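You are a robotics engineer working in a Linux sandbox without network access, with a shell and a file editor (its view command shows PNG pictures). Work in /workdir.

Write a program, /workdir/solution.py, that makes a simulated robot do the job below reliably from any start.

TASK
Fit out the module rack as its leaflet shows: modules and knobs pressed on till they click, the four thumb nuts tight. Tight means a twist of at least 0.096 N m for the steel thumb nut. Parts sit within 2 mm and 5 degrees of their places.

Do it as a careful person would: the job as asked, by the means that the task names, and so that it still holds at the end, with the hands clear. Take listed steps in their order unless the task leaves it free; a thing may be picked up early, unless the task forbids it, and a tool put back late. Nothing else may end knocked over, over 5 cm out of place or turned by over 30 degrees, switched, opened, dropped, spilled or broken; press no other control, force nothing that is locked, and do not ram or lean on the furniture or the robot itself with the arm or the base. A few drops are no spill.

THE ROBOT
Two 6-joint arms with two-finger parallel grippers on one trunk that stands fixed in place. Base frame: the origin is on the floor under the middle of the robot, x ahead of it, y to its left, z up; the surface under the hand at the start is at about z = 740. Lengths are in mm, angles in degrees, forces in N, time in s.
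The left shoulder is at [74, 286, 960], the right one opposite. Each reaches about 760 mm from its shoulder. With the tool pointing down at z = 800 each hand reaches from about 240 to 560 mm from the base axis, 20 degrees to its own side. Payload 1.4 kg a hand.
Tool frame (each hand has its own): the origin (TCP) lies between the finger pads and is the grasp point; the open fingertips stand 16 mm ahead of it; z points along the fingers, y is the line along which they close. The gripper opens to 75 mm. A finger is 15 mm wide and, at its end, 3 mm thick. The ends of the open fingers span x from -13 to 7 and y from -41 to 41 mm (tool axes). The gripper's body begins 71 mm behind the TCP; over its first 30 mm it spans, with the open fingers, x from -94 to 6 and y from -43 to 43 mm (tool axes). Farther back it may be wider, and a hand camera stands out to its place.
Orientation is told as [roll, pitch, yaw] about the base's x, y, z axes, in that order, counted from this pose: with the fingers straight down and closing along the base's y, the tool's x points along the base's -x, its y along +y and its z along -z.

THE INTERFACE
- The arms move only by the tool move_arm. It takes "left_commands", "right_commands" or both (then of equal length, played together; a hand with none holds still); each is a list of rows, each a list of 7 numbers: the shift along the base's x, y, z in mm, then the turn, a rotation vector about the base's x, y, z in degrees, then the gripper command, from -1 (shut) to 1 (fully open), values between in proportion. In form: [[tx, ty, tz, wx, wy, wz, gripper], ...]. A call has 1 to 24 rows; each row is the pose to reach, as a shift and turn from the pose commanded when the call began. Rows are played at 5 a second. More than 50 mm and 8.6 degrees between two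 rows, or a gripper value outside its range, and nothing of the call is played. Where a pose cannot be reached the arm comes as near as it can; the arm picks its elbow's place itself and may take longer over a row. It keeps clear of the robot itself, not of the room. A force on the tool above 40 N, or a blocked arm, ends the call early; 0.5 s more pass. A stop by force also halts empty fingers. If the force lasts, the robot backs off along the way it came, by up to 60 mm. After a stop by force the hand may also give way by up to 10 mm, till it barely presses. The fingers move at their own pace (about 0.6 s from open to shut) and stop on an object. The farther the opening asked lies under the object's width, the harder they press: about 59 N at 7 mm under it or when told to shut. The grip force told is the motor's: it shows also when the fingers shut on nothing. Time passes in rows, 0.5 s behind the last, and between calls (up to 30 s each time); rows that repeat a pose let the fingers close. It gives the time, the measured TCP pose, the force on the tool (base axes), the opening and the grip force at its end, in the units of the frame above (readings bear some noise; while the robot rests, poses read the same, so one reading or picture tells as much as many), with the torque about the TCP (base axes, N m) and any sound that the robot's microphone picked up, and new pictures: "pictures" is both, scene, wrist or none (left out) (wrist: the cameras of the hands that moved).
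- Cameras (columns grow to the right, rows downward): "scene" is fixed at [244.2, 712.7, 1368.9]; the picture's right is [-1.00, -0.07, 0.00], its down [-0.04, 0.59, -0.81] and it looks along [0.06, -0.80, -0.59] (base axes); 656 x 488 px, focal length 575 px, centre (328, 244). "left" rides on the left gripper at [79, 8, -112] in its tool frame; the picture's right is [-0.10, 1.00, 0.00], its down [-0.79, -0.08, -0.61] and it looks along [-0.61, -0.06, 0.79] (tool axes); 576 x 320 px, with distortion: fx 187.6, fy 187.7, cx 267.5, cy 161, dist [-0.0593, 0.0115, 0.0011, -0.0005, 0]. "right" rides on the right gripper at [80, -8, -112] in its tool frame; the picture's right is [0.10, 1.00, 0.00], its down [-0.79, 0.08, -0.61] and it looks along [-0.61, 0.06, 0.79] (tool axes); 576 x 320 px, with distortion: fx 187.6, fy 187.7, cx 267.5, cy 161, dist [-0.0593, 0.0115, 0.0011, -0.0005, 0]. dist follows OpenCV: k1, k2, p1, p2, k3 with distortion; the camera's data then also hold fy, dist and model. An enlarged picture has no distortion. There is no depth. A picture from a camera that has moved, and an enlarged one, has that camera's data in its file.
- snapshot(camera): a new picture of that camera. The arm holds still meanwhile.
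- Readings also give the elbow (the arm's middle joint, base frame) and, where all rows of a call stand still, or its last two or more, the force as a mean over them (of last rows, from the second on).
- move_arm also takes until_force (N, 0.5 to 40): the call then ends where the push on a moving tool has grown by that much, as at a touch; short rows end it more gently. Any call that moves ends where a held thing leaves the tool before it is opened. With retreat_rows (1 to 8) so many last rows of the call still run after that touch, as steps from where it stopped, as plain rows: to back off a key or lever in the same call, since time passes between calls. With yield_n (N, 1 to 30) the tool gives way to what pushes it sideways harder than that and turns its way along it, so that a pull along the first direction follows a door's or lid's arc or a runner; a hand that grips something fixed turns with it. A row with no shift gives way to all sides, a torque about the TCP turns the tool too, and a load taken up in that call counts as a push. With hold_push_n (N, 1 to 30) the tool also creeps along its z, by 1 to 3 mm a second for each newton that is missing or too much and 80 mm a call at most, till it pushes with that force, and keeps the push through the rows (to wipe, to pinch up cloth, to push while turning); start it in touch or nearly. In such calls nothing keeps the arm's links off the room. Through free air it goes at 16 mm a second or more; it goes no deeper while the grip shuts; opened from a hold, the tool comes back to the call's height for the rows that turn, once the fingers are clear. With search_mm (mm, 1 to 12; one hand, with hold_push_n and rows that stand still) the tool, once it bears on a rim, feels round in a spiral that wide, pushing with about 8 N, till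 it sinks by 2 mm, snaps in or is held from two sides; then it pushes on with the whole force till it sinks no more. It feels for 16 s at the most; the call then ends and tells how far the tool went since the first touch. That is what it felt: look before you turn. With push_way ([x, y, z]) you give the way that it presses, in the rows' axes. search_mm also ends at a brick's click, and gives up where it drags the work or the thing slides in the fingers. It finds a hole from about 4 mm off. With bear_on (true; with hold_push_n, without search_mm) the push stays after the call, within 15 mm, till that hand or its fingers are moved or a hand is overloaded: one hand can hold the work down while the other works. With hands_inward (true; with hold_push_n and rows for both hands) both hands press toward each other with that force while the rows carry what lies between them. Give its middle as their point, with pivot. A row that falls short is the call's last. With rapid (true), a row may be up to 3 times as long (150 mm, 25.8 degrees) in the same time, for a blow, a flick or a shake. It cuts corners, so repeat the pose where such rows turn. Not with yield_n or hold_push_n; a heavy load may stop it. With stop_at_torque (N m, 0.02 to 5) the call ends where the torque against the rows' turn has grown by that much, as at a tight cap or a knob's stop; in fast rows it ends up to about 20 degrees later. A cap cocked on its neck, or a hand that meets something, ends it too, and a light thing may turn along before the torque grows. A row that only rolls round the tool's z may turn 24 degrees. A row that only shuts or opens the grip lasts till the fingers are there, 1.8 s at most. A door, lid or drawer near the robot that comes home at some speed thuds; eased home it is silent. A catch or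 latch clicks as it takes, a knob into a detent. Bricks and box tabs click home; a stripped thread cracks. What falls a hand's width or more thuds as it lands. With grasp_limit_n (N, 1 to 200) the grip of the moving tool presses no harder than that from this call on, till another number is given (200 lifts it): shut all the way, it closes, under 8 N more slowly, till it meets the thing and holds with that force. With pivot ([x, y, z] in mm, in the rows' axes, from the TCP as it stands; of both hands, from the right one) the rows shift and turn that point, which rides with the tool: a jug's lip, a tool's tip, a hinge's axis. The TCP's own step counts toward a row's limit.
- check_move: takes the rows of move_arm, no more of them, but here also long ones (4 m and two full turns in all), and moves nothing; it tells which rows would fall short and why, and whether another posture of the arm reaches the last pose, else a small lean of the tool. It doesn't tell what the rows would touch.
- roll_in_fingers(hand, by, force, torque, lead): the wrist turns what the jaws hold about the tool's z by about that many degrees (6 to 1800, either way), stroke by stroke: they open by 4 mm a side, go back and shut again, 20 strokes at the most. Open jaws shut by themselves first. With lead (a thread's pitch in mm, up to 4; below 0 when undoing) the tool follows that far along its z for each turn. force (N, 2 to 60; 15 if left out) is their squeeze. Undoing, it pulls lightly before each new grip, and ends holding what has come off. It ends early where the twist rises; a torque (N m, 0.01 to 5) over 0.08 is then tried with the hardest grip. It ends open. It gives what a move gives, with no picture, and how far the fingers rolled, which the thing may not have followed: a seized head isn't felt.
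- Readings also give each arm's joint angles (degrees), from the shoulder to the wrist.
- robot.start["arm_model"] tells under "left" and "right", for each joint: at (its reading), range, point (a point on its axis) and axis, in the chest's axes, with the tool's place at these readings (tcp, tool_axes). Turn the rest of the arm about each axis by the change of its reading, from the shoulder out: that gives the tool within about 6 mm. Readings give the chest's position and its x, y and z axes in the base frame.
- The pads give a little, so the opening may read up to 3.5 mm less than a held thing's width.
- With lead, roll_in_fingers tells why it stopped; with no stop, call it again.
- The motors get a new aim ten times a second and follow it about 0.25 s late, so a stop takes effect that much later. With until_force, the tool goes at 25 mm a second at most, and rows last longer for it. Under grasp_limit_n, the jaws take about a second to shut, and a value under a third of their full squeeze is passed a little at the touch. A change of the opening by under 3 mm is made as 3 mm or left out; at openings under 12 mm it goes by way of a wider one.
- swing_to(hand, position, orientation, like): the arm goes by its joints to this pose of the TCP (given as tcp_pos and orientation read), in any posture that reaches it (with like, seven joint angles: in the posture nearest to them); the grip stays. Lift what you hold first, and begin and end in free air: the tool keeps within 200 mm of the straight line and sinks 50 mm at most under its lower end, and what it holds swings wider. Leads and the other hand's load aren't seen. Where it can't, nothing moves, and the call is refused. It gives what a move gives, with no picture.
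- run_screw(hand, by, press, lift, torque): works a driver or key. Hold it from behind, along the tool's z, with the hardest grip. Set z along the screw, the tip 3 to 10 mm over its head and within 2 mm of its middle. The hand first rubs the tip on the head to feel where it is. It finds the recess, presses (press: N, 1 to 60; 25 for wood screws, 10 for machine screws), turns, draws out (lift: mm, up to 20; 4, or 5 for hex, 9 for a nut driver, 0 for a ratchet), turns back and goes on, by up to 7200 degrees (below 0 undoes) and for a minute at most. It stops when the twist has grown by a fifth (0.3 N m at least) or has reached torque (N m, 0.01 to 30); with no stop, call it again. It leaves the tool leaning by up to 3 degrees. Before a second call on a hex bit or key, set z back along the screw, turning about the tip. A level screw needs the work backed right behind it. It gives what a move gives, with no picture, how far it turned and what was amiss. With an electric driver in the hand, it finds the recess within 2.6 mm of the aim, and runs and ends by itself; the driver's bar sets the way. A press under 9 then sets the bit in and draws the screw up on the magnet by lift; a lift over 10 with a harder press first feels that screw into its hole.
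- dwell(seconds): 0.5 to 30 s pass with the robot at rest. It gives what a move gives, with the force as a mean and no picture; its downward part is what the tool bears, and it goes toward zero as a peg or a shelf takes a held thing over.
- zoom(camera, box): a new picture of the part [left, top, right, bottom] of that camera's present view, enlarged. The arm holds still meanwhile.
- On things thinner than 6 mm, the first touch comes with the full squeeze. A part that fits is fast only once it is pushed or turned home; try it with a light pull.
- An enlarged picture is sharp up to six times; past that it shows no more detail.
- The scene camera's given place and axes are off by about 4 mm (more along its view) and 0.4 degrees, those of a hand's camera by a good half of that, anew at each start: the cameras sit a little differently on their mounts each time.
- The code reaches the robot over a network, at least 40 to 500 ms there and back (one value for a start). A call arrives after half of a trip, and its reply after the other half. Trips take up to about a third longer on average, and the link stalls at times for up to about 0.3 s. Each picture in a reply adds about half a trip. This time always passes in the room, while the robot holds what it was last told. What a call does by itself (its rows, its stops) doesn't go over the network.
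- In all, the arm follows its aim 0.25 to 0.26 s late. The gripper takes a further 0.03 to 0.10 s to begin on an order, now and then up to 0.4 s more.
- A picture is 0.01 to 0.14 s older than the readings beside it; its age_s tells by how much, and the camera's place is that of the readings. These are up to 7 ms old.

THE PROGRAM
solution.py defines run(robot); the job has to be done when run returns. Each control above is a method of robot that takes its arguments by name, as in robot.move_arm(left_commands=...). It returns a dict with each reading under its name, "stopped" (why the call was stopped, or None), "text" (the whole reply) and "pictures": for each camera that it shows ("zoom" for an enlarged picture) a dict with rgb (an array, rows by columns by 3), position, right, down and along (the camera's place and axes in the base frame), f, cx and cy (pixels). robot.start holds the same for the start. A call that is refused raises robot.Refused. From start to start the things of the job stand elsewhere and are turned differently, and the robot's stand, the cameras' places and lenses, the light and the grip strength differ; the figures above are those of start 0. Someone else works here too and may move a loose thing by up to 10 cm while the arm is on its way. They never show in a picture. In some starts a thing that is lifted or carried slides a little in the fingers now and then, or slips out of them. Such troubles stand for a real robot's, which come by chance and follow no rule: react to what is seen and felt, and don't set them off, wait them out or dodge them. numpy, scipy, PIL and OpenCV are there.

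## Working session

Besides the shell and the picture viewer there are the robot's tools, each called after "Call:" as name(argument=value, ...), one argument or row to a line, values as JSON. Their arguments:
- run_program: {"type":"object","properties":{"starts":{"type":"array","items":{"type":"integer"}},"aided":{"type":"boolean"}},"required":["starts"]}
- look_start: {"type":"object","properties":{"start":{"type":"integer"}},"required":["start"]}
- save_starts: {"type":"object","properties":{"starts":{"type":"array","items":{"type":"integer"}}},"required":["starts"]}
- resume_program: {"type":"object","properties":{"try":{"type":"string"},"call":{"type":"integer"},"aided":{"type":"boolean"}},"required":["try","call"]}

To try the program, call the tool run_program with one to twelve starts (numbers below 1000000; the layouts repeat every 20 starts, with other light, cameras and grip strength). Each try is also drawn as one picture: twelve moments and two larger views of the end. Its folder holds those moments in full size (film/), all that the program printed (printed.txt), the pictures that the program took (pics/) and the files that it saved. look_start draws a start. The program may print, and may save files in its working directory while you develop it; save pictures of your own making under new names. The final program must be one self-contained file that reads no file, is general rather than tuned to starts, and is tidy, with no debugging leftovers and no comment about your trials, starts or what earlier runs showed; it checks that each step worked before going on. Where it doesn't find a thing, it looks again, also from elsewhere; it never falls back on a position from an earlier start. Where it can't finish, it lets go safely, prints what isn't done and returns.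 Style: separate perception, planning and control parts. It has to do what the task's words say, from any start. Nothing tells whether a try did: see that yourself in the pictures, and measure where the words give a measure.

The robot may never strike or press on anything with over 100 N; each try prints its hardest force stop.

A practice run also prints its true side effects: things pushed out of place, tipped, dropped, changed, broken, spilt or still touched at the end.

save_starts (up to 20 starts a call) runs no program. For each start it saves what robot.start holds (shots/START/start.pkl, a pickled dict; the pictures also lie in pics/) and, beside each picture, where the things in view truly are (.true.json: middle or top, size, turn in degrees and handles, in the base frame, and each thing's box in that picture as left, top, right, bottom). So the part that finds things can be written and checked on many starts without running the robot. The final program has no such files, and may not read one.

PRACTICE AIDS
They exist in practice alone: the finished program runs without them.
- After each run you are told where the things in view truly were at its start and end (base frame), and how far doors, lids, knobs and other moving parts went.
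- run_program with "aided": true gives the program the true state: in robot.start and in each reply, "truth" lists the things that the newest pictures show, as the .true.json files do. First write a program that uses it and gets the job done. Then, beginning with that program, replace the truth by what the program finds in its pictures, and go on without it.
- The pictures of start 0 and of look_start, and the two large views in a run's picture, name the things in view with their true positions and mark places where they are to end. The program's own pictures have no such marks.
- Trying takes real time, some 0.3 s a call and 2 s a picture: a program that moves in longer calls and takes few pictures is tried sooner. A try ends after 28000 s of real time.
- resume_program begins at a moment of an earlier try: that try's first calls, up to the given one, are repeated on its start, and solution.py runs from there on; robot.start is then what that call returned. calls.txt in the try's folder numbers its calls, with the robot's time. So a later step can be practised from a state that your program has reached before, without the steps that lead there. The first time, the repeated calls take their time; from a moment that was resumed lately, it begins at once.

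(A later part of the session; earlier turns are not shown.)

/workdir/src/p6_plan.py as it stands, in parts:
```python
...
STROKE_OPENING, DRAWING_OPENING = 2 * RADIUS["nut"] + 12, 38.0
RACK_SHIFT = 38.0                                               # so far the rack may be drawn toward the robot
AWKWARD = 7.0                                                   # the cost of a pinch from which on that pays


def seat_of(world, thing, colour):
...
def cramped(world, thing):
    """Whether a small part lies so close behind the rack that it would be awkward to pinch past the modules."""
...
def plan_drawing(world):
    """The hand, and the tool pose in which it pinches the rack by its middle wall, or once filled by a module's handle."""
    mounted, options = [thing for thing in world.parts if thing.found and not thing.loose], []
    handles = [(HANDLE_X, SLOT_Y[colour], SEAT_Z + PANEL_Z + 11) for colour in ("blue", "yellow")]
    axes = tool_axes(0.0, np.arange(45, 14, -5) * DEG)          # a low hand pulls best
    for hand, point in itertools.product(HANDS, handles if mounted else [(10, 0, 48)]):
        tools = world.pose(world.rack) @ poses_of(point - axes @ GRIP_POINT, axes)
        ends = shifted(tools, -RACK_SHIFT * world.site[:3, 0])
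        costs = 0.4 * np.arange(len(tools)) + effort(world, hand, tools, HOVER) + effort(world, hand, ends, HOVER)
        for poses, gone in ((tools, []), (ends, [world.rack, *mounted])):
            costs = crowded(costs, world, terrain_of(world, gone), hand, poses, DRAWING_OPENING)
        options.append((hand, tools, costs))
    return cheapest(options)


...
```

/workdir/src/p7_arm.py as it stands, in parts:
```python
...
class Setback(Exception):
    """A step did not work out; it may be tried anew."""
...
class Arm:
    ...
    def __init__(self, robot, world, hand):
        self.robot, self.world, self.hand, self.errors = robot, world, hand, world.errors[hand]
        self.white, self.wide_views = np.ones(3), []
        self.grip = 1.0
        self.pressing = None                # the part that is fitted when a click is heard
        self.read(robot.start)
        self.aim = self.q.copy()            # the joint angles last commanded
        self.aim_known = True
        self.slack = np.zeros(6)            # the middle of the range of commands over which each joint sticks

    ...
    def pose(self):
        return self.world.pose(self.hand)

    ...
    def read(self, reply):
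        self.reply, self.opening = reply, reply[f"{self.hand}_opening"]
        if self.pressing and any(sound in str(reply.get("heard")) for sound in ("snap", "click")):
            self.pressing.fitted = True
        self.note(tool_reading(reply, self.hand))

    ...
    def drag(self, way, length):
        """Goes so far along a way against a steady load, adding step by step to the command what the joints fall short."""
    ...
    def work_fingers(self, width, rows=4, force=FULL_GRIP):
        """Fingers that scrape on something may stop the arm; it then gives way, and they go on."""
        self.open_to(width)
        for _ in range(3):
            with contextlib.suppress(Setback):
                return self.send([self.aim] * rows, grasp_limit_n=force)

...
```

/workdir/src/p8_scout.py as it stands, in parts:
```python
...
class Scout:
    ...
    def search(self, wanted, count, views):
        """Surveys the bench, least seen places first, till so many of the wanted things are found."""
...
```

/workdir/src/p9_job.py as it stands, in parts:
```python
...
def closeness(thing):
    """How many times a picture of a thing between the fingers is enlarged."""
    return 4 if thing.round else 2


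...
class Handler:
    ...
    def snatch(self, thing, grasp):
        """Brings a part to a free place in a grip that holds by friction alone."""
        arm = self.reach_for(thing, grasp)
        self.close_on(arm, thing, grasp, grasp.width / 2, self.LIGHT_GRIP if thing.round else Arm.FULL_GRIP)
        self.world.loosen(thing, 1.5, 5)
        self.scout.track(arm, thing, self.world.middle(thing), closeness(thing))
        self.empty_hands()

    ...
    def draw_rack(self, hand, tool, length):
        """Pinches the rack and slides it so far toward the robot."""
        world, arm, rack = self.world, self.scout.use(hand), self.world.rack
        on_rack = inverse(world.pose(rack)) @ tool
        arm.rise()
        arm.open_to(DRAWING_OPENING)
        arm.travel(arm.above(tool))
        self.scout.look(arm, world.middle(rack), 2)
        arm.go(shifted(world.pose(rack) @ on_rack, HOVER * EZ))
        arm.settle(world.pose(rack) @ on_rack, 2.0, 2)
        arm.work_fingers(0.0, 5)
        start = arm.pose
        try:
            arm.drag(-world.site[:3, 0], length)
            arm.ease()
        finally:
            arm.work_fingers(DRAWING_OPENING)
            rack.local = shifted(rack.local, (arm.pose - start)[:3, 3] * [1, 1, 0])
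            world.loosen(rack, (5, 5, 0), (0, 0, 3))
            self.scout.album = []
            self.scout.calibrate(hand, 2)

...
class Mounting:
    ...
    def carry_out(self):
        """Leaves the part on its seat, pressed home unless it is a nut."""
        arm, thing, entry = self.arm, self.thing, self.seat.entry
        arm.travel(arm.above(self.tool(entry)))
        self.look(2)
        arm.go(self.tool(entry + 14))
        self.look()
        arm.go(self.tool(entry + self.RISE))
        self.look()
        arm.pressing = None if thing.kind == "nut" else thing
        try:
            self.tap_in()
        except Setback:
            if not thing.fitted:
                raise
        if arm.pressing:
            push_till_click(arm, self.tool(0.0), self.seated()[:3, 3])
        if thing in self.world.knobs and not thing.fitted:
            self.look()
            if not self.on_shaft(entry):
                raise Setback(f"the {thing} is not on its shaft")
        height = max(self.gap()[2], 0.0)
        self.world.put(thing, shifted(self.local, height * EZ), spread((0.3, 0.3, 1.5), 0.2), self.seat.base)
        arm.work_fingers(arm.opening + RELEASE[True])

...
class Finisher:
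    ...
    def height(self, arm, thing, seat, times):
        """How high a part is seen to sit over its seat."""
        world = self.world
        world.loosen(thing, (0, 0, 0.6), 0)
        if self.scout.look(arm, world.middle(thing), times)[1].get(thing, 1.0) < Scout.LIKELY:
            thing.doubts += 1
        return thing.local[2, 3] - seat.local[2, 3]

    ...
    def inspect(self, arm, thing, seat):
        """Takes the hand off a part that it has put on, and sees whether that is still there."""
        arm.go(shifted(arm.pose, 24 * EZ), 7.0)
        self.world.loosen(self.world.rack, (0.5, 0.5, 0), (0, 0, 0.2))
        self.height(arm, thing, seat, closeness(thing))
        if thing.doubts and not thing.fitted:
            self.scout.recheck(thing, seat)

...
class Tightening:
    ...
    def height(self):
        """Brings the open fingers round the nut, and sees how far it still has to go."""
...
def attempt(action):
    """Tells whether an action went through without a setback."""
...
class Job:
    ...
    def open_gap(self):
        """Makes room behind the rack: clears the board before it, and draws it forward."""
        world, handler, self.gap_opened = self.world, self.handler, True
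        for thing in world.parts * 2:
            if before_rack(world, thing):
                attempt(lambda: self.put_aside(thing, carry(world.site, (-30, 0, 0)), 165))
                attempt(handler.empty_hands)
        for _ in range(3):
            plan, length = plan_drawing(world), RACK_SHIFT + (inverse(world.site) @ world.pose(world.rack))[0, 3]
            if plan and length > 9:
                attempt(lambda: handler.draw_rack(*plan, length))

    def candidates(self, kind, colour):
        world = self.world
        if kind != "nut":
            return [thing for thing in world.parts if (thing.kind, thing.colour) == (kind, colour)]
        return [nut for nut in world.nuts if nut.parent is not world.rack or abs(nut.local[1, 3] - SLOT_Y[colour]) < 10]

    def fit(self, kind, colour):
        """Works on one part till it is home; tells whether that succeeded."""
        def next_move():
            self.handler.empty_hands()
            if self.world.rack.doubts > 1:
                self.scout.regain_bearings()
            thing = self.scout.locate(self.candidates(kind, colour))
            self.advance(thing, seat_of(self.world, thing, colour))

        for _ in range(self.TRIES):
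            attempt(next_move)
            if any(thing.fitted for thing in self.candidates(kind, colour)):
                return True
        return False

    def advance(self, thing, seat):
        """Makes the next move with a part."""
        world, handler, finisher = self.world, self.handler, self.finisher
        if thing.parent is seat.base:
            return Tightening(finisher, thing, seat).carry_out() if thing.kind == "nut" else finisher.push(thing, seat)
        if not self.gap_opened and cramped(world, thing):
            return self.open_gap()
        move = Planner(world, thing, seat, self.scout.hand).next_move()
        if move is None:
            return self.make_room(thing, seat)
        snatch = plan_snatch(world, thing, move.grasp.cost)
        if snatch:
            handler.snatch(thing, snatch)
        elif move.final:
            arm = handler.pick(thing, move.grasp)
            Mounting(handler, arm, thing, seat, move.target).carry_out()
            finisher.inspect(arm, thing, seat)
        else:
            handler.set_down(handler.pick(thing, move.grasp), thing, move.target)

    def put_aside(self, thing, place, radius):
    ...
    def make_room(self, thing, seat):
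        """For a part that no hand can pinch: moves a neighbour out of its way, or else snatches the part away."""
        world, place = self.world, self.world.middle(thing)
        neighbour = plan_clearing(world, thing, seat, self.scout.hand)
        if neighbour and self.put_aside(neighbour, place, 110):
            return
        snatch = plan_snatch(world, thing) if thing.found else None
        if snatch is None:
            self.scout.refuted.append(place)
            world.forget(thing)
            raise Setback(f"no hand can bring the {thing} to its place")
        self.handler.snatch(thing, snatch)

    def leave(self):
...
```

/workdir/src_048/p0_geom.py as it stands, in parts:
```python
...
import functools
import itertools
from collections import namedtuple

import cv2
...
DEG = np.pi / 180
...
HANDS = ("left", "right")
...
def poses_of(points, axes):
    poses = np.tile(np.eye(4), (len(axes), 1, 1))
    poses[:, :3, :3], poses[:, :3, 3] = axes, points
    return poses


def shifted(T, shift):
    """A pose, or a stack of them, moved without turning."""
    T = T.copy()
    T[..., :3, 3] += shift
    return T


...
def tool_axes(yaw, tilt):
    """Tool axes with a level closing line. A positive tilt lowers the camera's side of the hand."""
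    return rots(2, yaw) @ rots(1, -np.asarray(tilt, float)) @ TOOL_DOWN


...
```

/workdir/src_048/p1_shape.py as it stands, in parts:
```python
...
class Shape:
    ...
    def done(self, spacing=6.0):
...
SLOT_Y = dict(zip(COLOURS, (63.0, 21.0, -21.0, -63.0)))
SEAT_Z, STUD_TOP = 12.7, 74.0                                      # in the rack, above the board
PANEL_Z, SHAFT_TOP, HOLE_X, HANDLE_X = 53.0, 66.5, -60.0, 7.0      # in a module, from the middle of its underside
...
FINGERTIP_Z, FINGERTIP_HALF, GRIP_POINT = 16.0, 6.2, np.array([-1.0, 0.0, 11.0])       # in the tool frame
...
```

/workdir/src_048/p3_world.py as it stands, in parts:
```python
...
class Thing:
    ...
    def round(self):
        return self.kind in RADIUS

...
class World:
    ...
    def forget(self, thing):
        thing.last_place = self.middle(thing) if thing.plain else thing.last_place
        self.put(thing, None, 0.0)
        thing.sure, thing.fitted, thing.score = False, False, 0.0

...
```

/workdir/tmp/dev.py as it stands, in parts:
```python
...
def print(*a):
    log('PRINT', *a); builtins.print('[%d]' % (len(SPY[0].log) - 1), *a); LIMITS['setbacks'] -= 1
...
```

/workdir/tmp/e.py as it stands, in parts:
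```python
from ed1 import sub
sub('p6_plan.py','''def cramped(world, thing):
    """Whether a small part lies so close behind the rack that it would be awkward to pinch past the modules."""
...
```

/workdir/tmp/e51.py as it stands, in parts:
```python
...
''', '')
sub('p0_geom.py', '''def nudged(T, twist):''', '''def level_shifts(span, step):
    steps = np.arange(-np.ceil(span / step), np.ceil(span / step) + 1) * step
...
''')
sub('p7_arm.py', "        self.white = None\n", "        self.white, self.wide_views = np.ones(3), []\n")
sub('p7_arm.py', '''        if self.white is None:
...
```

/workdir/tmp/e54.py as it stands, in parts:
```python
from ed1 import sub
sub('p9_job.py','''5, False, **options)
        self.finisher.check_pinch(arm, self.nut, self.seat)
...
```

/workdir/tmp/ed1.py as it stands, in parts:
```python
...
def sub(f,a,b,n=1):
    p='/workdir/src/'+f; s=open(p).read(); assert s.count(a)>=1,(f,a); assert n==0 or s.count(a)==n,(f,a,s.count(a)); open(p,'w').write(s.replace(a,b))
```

View /workdir/tmp/m_a.png

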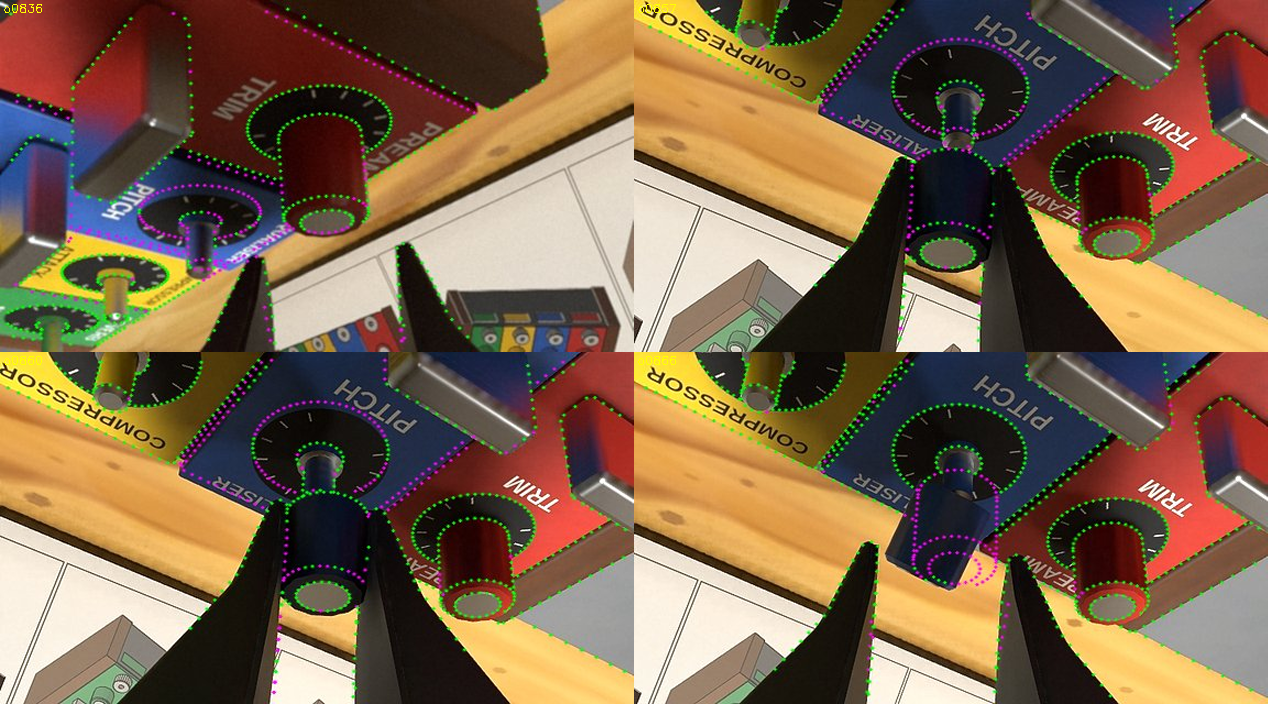

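```bash
cd /workdir && grep -H "'pop'\|snap, snap" runs/0[3-4]*_start*/trace.txt | cut -c1-100; for f in $(grep -l "'pop'\|snap, snap" runs/049_start*/trace.txt); do echo == $f; grep -B2 -A3 "'pop'\|snap, snap" $f | cut -c1-150 | head -24; done 2>/dev/null | head -90
```

```text
runs/034_start272/trace.txt:[428]     ! {'heard': 'pop'}
runs/034_start272/trace.txt:[459]     ! {'heard': 'pop'}
runs/034_start274/trace.txt:[396]     ! {'heard': 'pop'}
runs/034_start274/trace.txt:[433]     ! {'heard': 'pop'}
runs/036_start310/trace.txt:[1018]     ! {'heard': 'pop'}
runs/036_start310/trace.txt:[1022]     ! {'heard': 'pop'}
runs/044_start371/trace.txt:[388]     ! {'heard': 'pop'}
runs/049_start427/trace.txt:[757]     ! {'heard': 'pop'}
runs/049_start427/trace.txt:[766]     ! {'heard': 'pop'}
runs/049_start427/trace.txt:[1017]     ! {'heard': 'snap, snap'}
runs/049_start431/trace.txt:[793]     ! {'heard': 'pop'}
runs/049_start432/trace.txt:[442]     ! {'heard': 'pop'}
runs/049_start433/trace.txt:[540]     ! {'heard': 'pop'}
runs/049_start433/trace.txt:[575]     ! {'heard': 'pop'}
runs/049_start433/trace.txt:[1189]     ! {'heard': 'snap, snap'}
runs/049_start434/trace.txt:[368]     ! {'heard': 'pop'}
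runs/049_start435/trace.txt:[336]     ! {'heard': 'pop'}
runs/049_start435/trace.txt:[415]     ! {'heard': 'pop'}
== runs/049_start427/trace.txt
[752]    go [-0.6  0.1  1.4 -0.1 -0.1 -0. ]
[753]    fingers F[-1.3  1.5  1.5] Mz -0.16 op 25.4 moved [-0.3  0.  -1. ]
[757]     ! {'heard': 'pop'}
[758]     ! {'heard': 'snap'}
[766]     ! {'heard': 'pop'}
[768]    drag [-38.3   0.2   2.    0.4  -0.5   0.3] lead [-3.3 -1.   0.9  9.8 -6.1  2.8] F[13.1  3.  -4.7] Mz 0.36 op 25.4
[770]    fingers F[-0.1  0.6  0.5] Mz -0.03 op 38.4 moved [ 0.8  0.8 -0.5]
[773]   find_rack True 0.71 [475.9  28.6 750.4] cpu 0.54
--
[1015]    dip [-1.4  0.1 -4.3 -0.3  0.1  0.1] gap [-0.6  0.8  7.1] F[0.2 0.1 1.6] Mz 0.02 op 14.4
[1016]    press (3.0,) [-0.8  0.9 -0.7 -0.2  0.5  0.1] gap [-1.   0.9  2. ] F[ 2.5 -2.4  3.8] Mz -0.01 op 14.4
[1017]     ! {'heard': 'snap, snap'}
[1017]    press (14, 0.0) [-0.2  0.7 -0.2 -0.3  0.2  0.1] gap [-0.3  0.6 -0.2] F[-1.4  1.4 -0.7] Mz 0.02 op 14.4
[1018]    fingers F[-1.6  2.3 -0.2] Mz -0.02 op 23.5 moved [ 0.1 -0.1  0.3]
[1018]  MOUNTED blue small knob True 2216.20
== runs/049_start431/trace.txt
[781]    go [-0.7  0.9 -0.7 -0.2  0.2  0.1]
[782]    fingers F[0.9 0.5 3. ] Mz -0.09 op 25.5 moved [-0.4 -0.4 -0.7]
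[793]     ! {'heard': 'pop'}
[798]    drag [-35.3  -0.2   2.    0.2  -0.5  -0.3] lead [ 2.1 -1.3  1.7 11.5  2.7  1. ] F[15.8  1.7 -6.2] Mz 0.18 op 25.5
[800]    fingers F[ 3.5  2.7 -1.2] Mz 0.0 op 38.6 moved [-2.5 -1.9 -2.1]
[803]   find_rack True 0.76 [487.4 -85.2 748.9] cpu 0.59
== runs/049_start432/trace.txt
[434]    go [ 0.1 -0.4  0.9  0.2 -0.   0. ]
[435]    fingers F[ 1.4 -1.8  2.6] Mz -0.03 op 25.5 moved [-0.2  0.8 -0.3]
[442]     ! {'heard': 'pop'}
[457]     ! {'stopped': 'stopped in row 2 (left hand): the arm was blocked; the commanded pose is now the measured one'}
[458]    fingers F[ 1.4 -0.5 -1.9] Mz 0.07 op 38.6 moved [-6.9  4.6 -4.9]
[462]   find_rack True 0.70 [506.8 -34.4 750.4] cpu 0.54
== runs/049_start433/trace.txt
[531]    go [ 0.7 -0.7  0.7 -0.   0.  -0.2]
[532]    fingers F[ 1.  -1.6  3.4] Mz 0.02 op 25.6 moved [-0.4  1.  -1.5]
[540]     ! {'heard': 'pop'}
[552]    drag [-36.    1.6   3.    0.1  -0.7   0.5] lead [-3.4  0.3  2.1 13.6 -8.6  2.2] F[13.6  2.  -3.4] Mz 0.4 op 25.6
[554]    fingers F[ 2.1 -0.6  0. ] Mz 0.03 op 38.4 moved [-7.7 -1.6 -3.8]
[558]   find_rack True 0.73 [489.5  17.2 749.6] cpu 0.62
--
[567]    go [-0.6  0.7  0.1 -0.1 -0.   0.1]
[568]    fingers F[ 0.5 -0.1  2.4] Mz -0.17 op 25.3 moved [-0.1 -1.  -0.1]
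[575]     ! {'heard': 'pop'}
[582]    drag [-13.2  -1.4   4.1  -0.5  -0.7   0.4] lead [-2.3  0.2  2.3 12.6 -3.1  0.5] F[12.4 -0.7 -1.7] Mz -0.23 op 25.3
[584]    fingers F[ 1.2 -0.3  0.5] Mz 0.04 op 38.4 moved [-6.9  1.3 -4.2]
[587]   find_rack True 0.74 [482.8  17.6 751.7] cpu 0.60
--
[1187]    dip [ 1.1 -1.4 -5.5 -0.2 -0.2 -0.2] gap [-0.3 -0.5  6. ] F[0.4 0.1 1.9] Mz 0.03 op 14.7
[1188]    press (3.0,) [-0.7  0.2 -1.1  0.   0.1 -0.1] gap [-0.7  0.2  1.7] F[-5.3  2.5  1.5] Mz 0.0 op 14.7
[1189]     ! {'heard': 'snap, snap'}
[1189]    press (14, 0.0) [ 0.2  0.2 -1.   0.1  0.1  0. ] gap [ 0.2  0.2 -1.1] F[ 1.6 -0.4 -0.1] Mz 0.0 op 14.7
[1190]    fingers F[-2.6 -0.3 -1.1] Mz 0.02 op 23.7 moved [ 0.1 -0.1  0.1]
[1190]  MOUNTED blue small knob True 3009.80
== runs/049_start434/trace.txt
[364]    go [ 0.2  0.8  0.2 -0.  -0.1 -0.1]
[365]    fingers F[-0.7  0.   2. ] Mz 0.05 op 25.6 moved [-0.1 -0.6 -0.6]
[368]     ! {'heard': 'pop'}
[385]     ! {'stopped': 'stopped in row 2 (left hand): the arm was blocked; the commanded pose is now the measured one'}
[386]    fingers F[ 1.6 -0.5 -1.3] Mz 0.11 op 38.5 moved [-7.7  3.1 -5.6]
[390]   find_rack True 0.76 [508.8  71.3 749.4] cpu 0.59
== runs/049_start435/trace.txt
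[332]    go [-0.7 -0.6 -0.2  0.1  0.1 -0.2]
[333]    fingers F[0.2 0.  2.5] Mz 0.05 op 25.5 moved [-0.3  0.4 -0.6]
[336]     ! {'heard': 'pop'}
[356]     ! {'stopped': 'stopped in row 2 (left hand): the arm was blocked; the commanded pose is now the measured one'}
[357]    fingers F[ 2.3 -0.7 -1.5] Mz 0.06 op 37.6 moved [-6.7  4.1 -5.4]
[361]   find_rack True 0.72 [461.5  16.8 750.1] cpu 0.61
--
[407]    go [-0.6 -0.3  0.1 -0.  -0.2  0. ]
[408]    fingers F[0.3 1.2 2. ] Mz -0.07 op 25.5 moved [-0.5  0.4 -0.6]
[415]     ! {'heard': 'pop'}
[429]    drag [-14.2  -0.3   3.7  -0.4  -0.6   0.1] lead [ -4.1   2.6   3.6  15.4 -13.2  -2.2] F[17.4  2.3  5.8] Mz -0.19 op 25.5
[431]    fingers F[0.8 0.8 0.4] Mz 0.02 op 37.4 moved [-3.9  2.3 -2.6]
[434]   find_rack True 0.73 [438.9  15.2 752.3] cpu 0.59
```

```bash
cd /workdir && for s in "034_start272 420 432" "036_start310 1010 1028" "044_start371 380 392"; do set -- $s; echo == $1; awk -F'[][]' -v a=$2 -v b=$3 '$2>=a && $2<=b' runs/$1/trace.txt | grep -v "NOPLAN\|verdict\|  see " | cut -c1-150; done; export OPENBLAS_NUM_THREADS=1; python3 - <<'E'
import glob,re,numpy as np
H={}
for f in glob.glob('runs/04[3-9]_start*/trace.txt'):
    L=open(f).read().split('\n')
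    for i,l in enumerate(L):
        m=re.search(r'MOUNTED (.*) True',l)
        if m:
            for j in range(i,i+6):
                if 'height' in L[j]:
                    k=m.group(1).split()[1]; s=m.group(1).split(); key=''.join(w[0] for w in s)
                    sc=re.search(r' '+key+r'(\d\.\d\d)',L[j-1])
                    H.setdefault(k,[]).append((float(L[j].split()[-1]),float(sc.group(1)) if sc else -1,f[5:17],L[j].split(']')[0])); break
for k,v in H.items():
    h=np.array([x[0] for x in v]); print(k,len(v),np.percentile(h,[0,5,50,95,100]).round(1)); print('  high',sorted(v)[-4:]); print('  poor',sorted(v,key=lambda x:x[1])[:5])
E
```

```text
== 034_start272
[421]    go [-0.6 -0.7  0.6  0.  -0.1 -0.1]
[422]    dip [ 1.3 -0.1 -0.5  0.1 -0.2 -0.1] F[-1.7  0.5  1.8] Mz 0.0 op 38.5
[423]    fingers F[-0.6  0.4  2.2] Mz 0.02 op 25.6 moved [ 0.2  0.1 -0.2]
[428]     ! {'heard': 'pop'}
== 036_start310
[1010]    dip [-4.1 -7.  -7.4 -0.7  1.5 -0.4] gap [-6.2 -4.1  4.2] F[8.5 3.8 5.1] Mz -0.06 op 14.6
[1011]    dip [-7.5 -1.  -7.8 -0.6  1.9  0.2] gap [-6.3 -4.2  3.8] F[2.3 0.9 5.2] Mz -0.03 op 14.6
[1012]    dip [-2.7 -9.1 -7.5 -0.7  1.8 -0.8] gap [-5.6 -4.7  4.2] F[8.8 2.9 4.8] Mz 0.03 op 14.6
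[1012]    felt -7.25
[1013]    go [-6.3 -5.2 -5.8 -0.7  1.8 -0.8]
[1014]     find_held 0.38 [ 1.7  0.5 -7.7 -2.1  3.1  0. ]
[1014] PRINT Setback: the blue small knob has shifted in the fingers.
[1016]     find_held 0.41 [ 3.2  2.2 -8.6  1.9 -3.7 -0. ]
[1016]  PLAN blue small knob via cost 16.9/2.3 right w16/32 yaw-29 tilt37 roll0 -> [-202.    6.   12.] a0 yaw102 tilt36 roll0 cpu 0
[1018]     ! {'heard': 'pop'}
[1019]     find_held 0.44 [ -0.1  -1.6 -12.2  -9.5   0.3  -0.6]
[1020]    go [ 6.  25.3 35.9  6.9 -1.1  1.6]
[1021]     find_held 0.45 [ -0.3  -0.8  -4.  -10.6   0.7  -0.5]
[1022]     ! {'heard': 'pop'}
[1022]    dip [ 7.2 26.4 45.4  9.7 -3.3  4.2] F[-4.4  2.2 22.5] Mz -0.24 op 14.8
[1023]    dip [ 7.3 26.4 45.3  9.9 -3.4  4.4] F[-5.   0.5 22.5] Mz -0.07 op 14.7
[1024]    fingers F[-0.1  2.8 21.2] Mz 0.45 op 32.4 moved [7.  2.6 2.5]
[1025]  SET blue small knob 2403.10
== 044_start371
[380]    height 1.38
[381]    go [ 0.2  0.5  0.8  0.2 -0.3  0.2]
[382]    height 0.91
[383]    dip [ 1.5  1.   7.3  0.3 -0.5 -0.2] F[5.3 3.6 6.4] Mz 0.1 op 29.7
[384]    fingers F[0.7 2.5 4.9] Mz 0.05 op 0.0 moved [-0.9  2.9 -0.1]
[385]    press (14, 0.0) [-11.5  -7.6 -12.8  -1.9   3.   -0.1] F[-1.3 -0.8 -2.6] Mz -0.01 op 0.0
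[386]    press (20, 0.0) [-10.8  -6.8 -12.5  -1.7   2.8  -0.1] F[-2.2 -1.4 -3.3] Mz 0.02 op 0.0
[387]    press (26, 0.0) [-5.3 -2.9 -7.7 -1.   1.9 -0. ] F[-2.4 -1.7 -2.8] Mz 0.02 op 0.0
[388]     ! {'heard': 'pop'}
[388]    fingers F[-0.4  1.2  0.5] Mz -0.01 op 29.9 moved [0.4 3.5 8.6]
[389]    go [-0.5  0.  -2.9 -0.2  0.3  0.1]
[390]    height 0.75
[390]  PUSHED blue large knob False 923.00
[390]  PUSHPLAN blue large knob right yaw136 tilt6 roll0
[392]    height 0.22
module 200 [-0.2 -0.1  0.3  0.5  0.7]
  high [(0.59, 0.78, '043_start375', '[220'), (0.59, 0.78, '048_start422', '[225'), (0.64, 0.77, '043_start362', '[225'), (0.71, 0.68, '048_start400', '[251')]
  poor [(0.41, 0.67, '047_start385', '[216'), (0.71, 0.68, '048_start400', '[251'), (-0.18, 0.69, '047_start391', '[196'), (0.36, 0.7, '048_start417', '[299'), (0.54, 0.71, '049_start435', '[305')]
large 169 [-0.6 -0.2  0.1  0.2  0.4]
  high [(0.24, 0.69, '048_start429', '[673'), (0.25, 0.69, '048_start409', '[677'), (0.27, 0.7, '047_start384', '[838'), (0.36, 0.58, '049_start427', '[872')]
  poor [(-0.1, 0.5, '048_start400', '[738'), (0.04, 0.5, '043_start372', '[866'), (0.01, 0.54, '047_start399', '[734'), (-0.06, 0.54, '049_start427', '[907'), (0.12, 0.55, '047_start390', '[780')]
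small 166 [-0.6  0.   0.1  0.3  9.4]
  high [(0.37, 0.81, '047_start396', '[1033'), (0.4, 0.77, '048_start420', '[766'), (0.43, 0.77, '043_start360', '[848'), (9.43, 0.14, '049_start431', '[866')]
  poor [(9.43, 0.14, '049_start431', '[866'), (0.04, 0.48, '047_start390', '[937'), (-0.35, 0.49, '048_start422', '[899'), (0.17, 0.52, '047_start384', '[917'), (0.14, 0.52, '043_start362', '[888')]
```

```bash
cd /workdir/tmp && export OPENBLAS_NUM_THREADS=1 && head -30 ../src/p0_geom.py && python3 - <<'E'
from ed1 import sub
sub('p7_arm.py', """        if self.pressing and any(sound in str(reply.get("heard")) for sound in ("snap", "click")):
            self.pressing.fitted = True
""", """        sounds = re.findall("snap|click|pop", str(reply.get("heard")))
        if self.pressing and sounds:
            self.pressing.fitted = sounds[-1] != "pop"
""")
sub('p7_arm.py', """        self.pressing = None                # the part that is fitted when a click is heard
""", """        self.pressing = None                # the part that a click makes fast, and a pop loose
""")
sub('p0_geom.py', "import itertools\n", "import itertools\nimport re\n")
sub('p9_job.py', """        self.height(arm, thing, seat, closeness(thing))
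        if thing.doubts and not thing.fitted:
""", """        arm.pressing = None
        if self.height(arm, thing, seat, closeness(thing)) > 3:
            thing.fitted = False
        if thing.doubts and not thing.fitted:
""")
sub('p9_job.py', '''        """Takes the hand off a part that it has put on, and sees whether that is still there."""''',
 '''        """Takes the hand off a part that it has put on, and sees whether that is there; a click counts if it sits low."""''')
sub('p9_job.py', """        if not self.gap_opened and cramped(world, thing):
            return self.open_gap()
        move = Planner""", """        move = Planner""")
sub('p9_job.py', '''        """For a part that no hand can pinch: moves a neighbour out of its way, or else snatches the part away."""''',
 '''        """For a part that no hand can pinch: moves a neighbour out of its way, snatches the part, or draws the rack."""''')
sub('p9_job.py', """        if snatch is None:
            self.scout.refuted.append(place)
            world.forget(thing)
            raise Setback(f"no hand can bring the {thing} to its place")
        self.handler.snatch(thing, snatch)
""", """        if snatch:
            self.handler.snatch(thing, snatch)
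        elif cramped(world, thing) and not self.gap_opened:
            self.open_gap()
        else:
            self.scout.refuted.append(place)
            world.forget(thing)
            raise Setback(f"no hand can bring the {thing} to its place")
""")
sub('p9_job.py', """                attempt(lambda: handler.draw_rack(*plan, length))
""", """                attempt(lambda: handler.draw_rack(*plan, length))
        if ("module", DRAWN_BY) in self.done and not self.fit("module", DRAWN_BY):        # the pull may have unclicked it
            self.done.remove(("module", DRAWN_BY))
""")
sub('p9_job.py', """        for _ in range(self.TRIES):
            attempt(next_move)
            if any(thing.fitted for thing in self.candidates(kind, colour)):
                return True
        return False
""", """        def home():
            return any(thing.fitted for thing in self.candidates(kind, colour))

        for _ in range(self.TRIES):
            if not home():
                attempt(next_move)
        return home()
""")
sub('p9_job.py', """        start = arm.pose
        try:
            arm.drag(""", """        start, arm.pressing = arm.pose, world.modules[DRAWN_BY]
        try:
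            arm.drag(""")
sub('p9_job.py', """            arm.work_fingers(DRAWING_OPENING)
            rack.local = shifted(rack.local, (arm.pose - start)[:3, 3] * [1, 1, 0])
""", """            arm.work_fingers(DRAWING_OPENING)
            rack.local, arm.pressing = shifted(rack.local, (arm.pose - start)[:3, 3] * [1, 1, 0]), None
""")
sub('p6_plan.py', '''    mounted, options = [thing for thing in world.parts if thing.found and not thing.loose], []
    handles = [(HANDLE_X, SLOT_Y[colour], SEAT_Z + PANEL_Z + 11) for colour in ("blue", "yellow")]
    axes = tool_axes(0.0, np.arange(45, 14, -5) * DEG)          # a low hand pulls best
    for hand, point in itertools.product(HANDS, handles if mounted else [(10, 0, 48)]):
        tools = world.pose(world.rack) @ poses_of(point - axes @ GRIP_POINT, axes)
        ends = shifted(tools, -RACK_SHIFT * world.site[:3, 0])
        costs''', '''    mounted = [thing for thing in world.parts if thing.found and not thing.loose]
    point, tilt = ((HANDLE_X, SLOT_Y[DRAWN_BY], SEAT_Z + PANEL_Z + 12), 60) if mounted else ((10, 0, 48), 45)
    axes = tool_axes(0.0, np.arange(tilt, 14, -5) * DEG)        # a low hand pulls best
    tools = world.pose(world.rack) @ poses_of(point - axes @ GRIP_POINT, axes)
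    ends, options = shifted(tools, -RACK_SHIFT * world.site[:3, 0]), []
    for hand in HANDS:
        costs''')
sub('p6_plan.py', """AWKWARD = 7.0                                                   # the cost of a pinch from which on that pays
""", """AWKWARD = 7.0                                                   # the cost of a pinch from which on that pays
DRAWN_BY = "blue"                                               # the module by whose handle a filled rack is drawn
""")
E
cd .. && ./build.sh && python3 tmp/t_plan.py tmp/st_048_start407_996.pkl "blue small knob" | tail -1; grep -n "def draw_rack" -A24 src/p9_job.py; grep -n "def carry_out" -A45 src/p9_job.py | tail -48
```

```text
"""Fits out the module rack as its leaflet shows.

Sections: geometry and kinematics, shapes of the things, perception, planning, control, and the job.
Lengths are in mm and angles in radians, unless a name or a comment says degrees. A pose is a 4 x 4 matrix.
"""
import contextlib
import copy
import functools
import itertools
from collections import namedtuple

import cv2
import numpy as np
from scipy.spatial.transform import Rotation

# ======================================================================================================
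# Geometry and kinematics
# ======================================================================================================

DEG = np.pi / 180
EX, EY, EZ = np.eye(3)
HANDS = ("left", "right")
SIDE = {"left": 1.0, "right": -1.0}


def rot(vector):
    return cv2.Rodrigues(np.asarray(vector, float))[0]


def rotvec(matrix):
3064 solution.py
('left', 'yaw2 tilt60 roll0', array([472.56855965,  44.8087816 , 832.59888432]))
118:    def draw_rack(self, hand, tool, length):
119-        """Pinches the rack and slides it so far toward the robot."""
120-        world, arm, rack = self.world, self.scout.use(hand), self.world.rack
121-        on_rack = inverse(world.pose(rack)) @ tool
122-        arm.rise()
123-        arm.open_to(DRAWING_OPENING)
124-        arm.travel(arm.above(tool))
125-        self.scout.look(arm, world.middle(rack), 2)
126-        arm.go(shifted(world.pose(rack) @ on_rack, HOVER * EZ))
127-        arm.settle(world.pose(rack) @ on_rack, 2.0, 2)
128-        arm.work_fingers(0.0, 5)
129-        start, arm.pressing = arm.pose, world.modules[DRAWN_BY]
130-        try:
131-            arm.drag(-world.site[:3, 0], length)
132-            arm.ease()
133-        finally:
134-            arm.work_fingers(DRAWING_OPENING)
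135-            rack.local, arm.pressing = shifted(rack.local, (arm.pose - start)[:3, 3] * [1, 1, 0]), None
136-            world.loosen(rack, (5, 5, 0), (0, 0, 3))
137-            self.scout.album = []
138-            self.scout.calibrate(hand, 2)
139-
140-    def empty_hands(self):
141-        """Lets go of what is not to be lifted, takes the hands up, and sets down at a free place what they still hold."""
142-        world = self.world
488-        self.scene, self.done, self.gap_opened = start["pictures"]["scene"], set(), False
489-
490:    def carry_out(self):
491-        for action in (lambda: self.scout.prepare(self.scene), self.scout.take_stock):
492-            if not any(attempt(action) for _ in range(3)):
493-                return
494-        if any(cramped(self.world, thing) for thing in self.world.parts):
495-            self.open_gap()
496-        for step in STEPS:
497-            for _, item in itertools.product(range(self.ROUNDS), step):
498-                if item not in self.done and self.fit(*item):
499-                    self.done.add(item)
500-            if not self.done.issuperset(step):
501-                return
502-
503-    def open_gap(self):
504-        """Makes room behind the rack: clears the board before it, and draws it forward."""
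505-        world, handler, self.gap_opened = self.world, self.handler, True
506-        for thing in world.parts * 2:
507-            if before_rack(world, thing):
508-                attempt(lambda: self.put_aside(thing, carry(world.site, (-30, 0, 0)), 165))
509-                attempt(handler.empty_hands)
510-        for _ in range(3):
511-            plan, length = plan_drawing(world), RACK_SHIFT + (inverse(world.site) @ world.pose(world.rack))[0, 3]
512-            if plan and length > 9:
513-                attempt(lambda: handler.draw_rack(*plan, length))
514-        if ("module", DRAWN_BY) in self.done and not self.fit("module", DRAWN_BY):        # the pull may have unclicked it
515-            self.done.remove(("module", DRAWN_BY))
516-
517-    def candidates(self, kind, colour):
518-        world = self.world
519-        if kind != "nut":
520-            return [thing for thing in world.parts if (thing.kind, thing.colour) == (kind, colour)]
521-        return [nut for nut in world.nuts if nut.parent is not world.rack or abs(nut.local[1, 3] - SLOT_Y[colour]) < 10]
522-
523-    def fit(self, kind, colour):
524-        """Works on one part till it is home; tells whether that succeeded."""
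525-        def next_move():
526-            self.handler.empty_hands()
527-            if self.world.rack.doubts > 1:
528-                self.scout.regain_bearings()
529-            thing = self.scout.locate(self.candidates(kind, colour))
530-            self.advance(thing, seat_of(self.world, thing, colour))
531-
532-        def home():
533-            return any(thing.fitted for thing in self.candidates(kind, colour))
534-
535-        for _ in range(self.TRIES):
```

```bash
cd /workdir/tmp && export OPENBLAS_NUM_THREADS=1 && python3 - <<'E'
from ed1 import sub
sub('p9_job.py', """        start, arm.pressing = arm.pose, world.modules[DRAWN_BY]
""", """        start, arm.pressing = arm.pose, None if world.modules[DRAWN_BY].loose else world.modules[DRAWN_BY]
""")
E
cd .. && grep -n "RACKS" -A4 tmp/lib.py | head -8; cat > tmp/late.py <<'E'

_cramped = cramped
def cramped(world, thing):
    hooked = any(np.linalg.norm(world.site[:2, 3] - p) < 20 for p in ([511, 70], [461, 20]))
    return (not hooked or all(m.fitted for m in world.modules.values())) and _cramped(world, thing)
E
./build.sh tmp/dev.py tmp/late.py
```

```text
25:RACKS=[(411,-30),(461,20),(461,120),(411,70),(561,20),(511,20),(461,20),(511,20),(461,120),(511,20),(561,-30),(511,-80),(511,-30),(511,20),(511,70),(461,20),(461,-30),(461,-30),(511,70),(461,-80)]
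26-class Replay:
27-    """feeds logged pictures to a fresh World"""
28-    def __init__(s,run):
29-        s.L,s.P=load(run); st=s.L[0][2]
3167 solution.py
```

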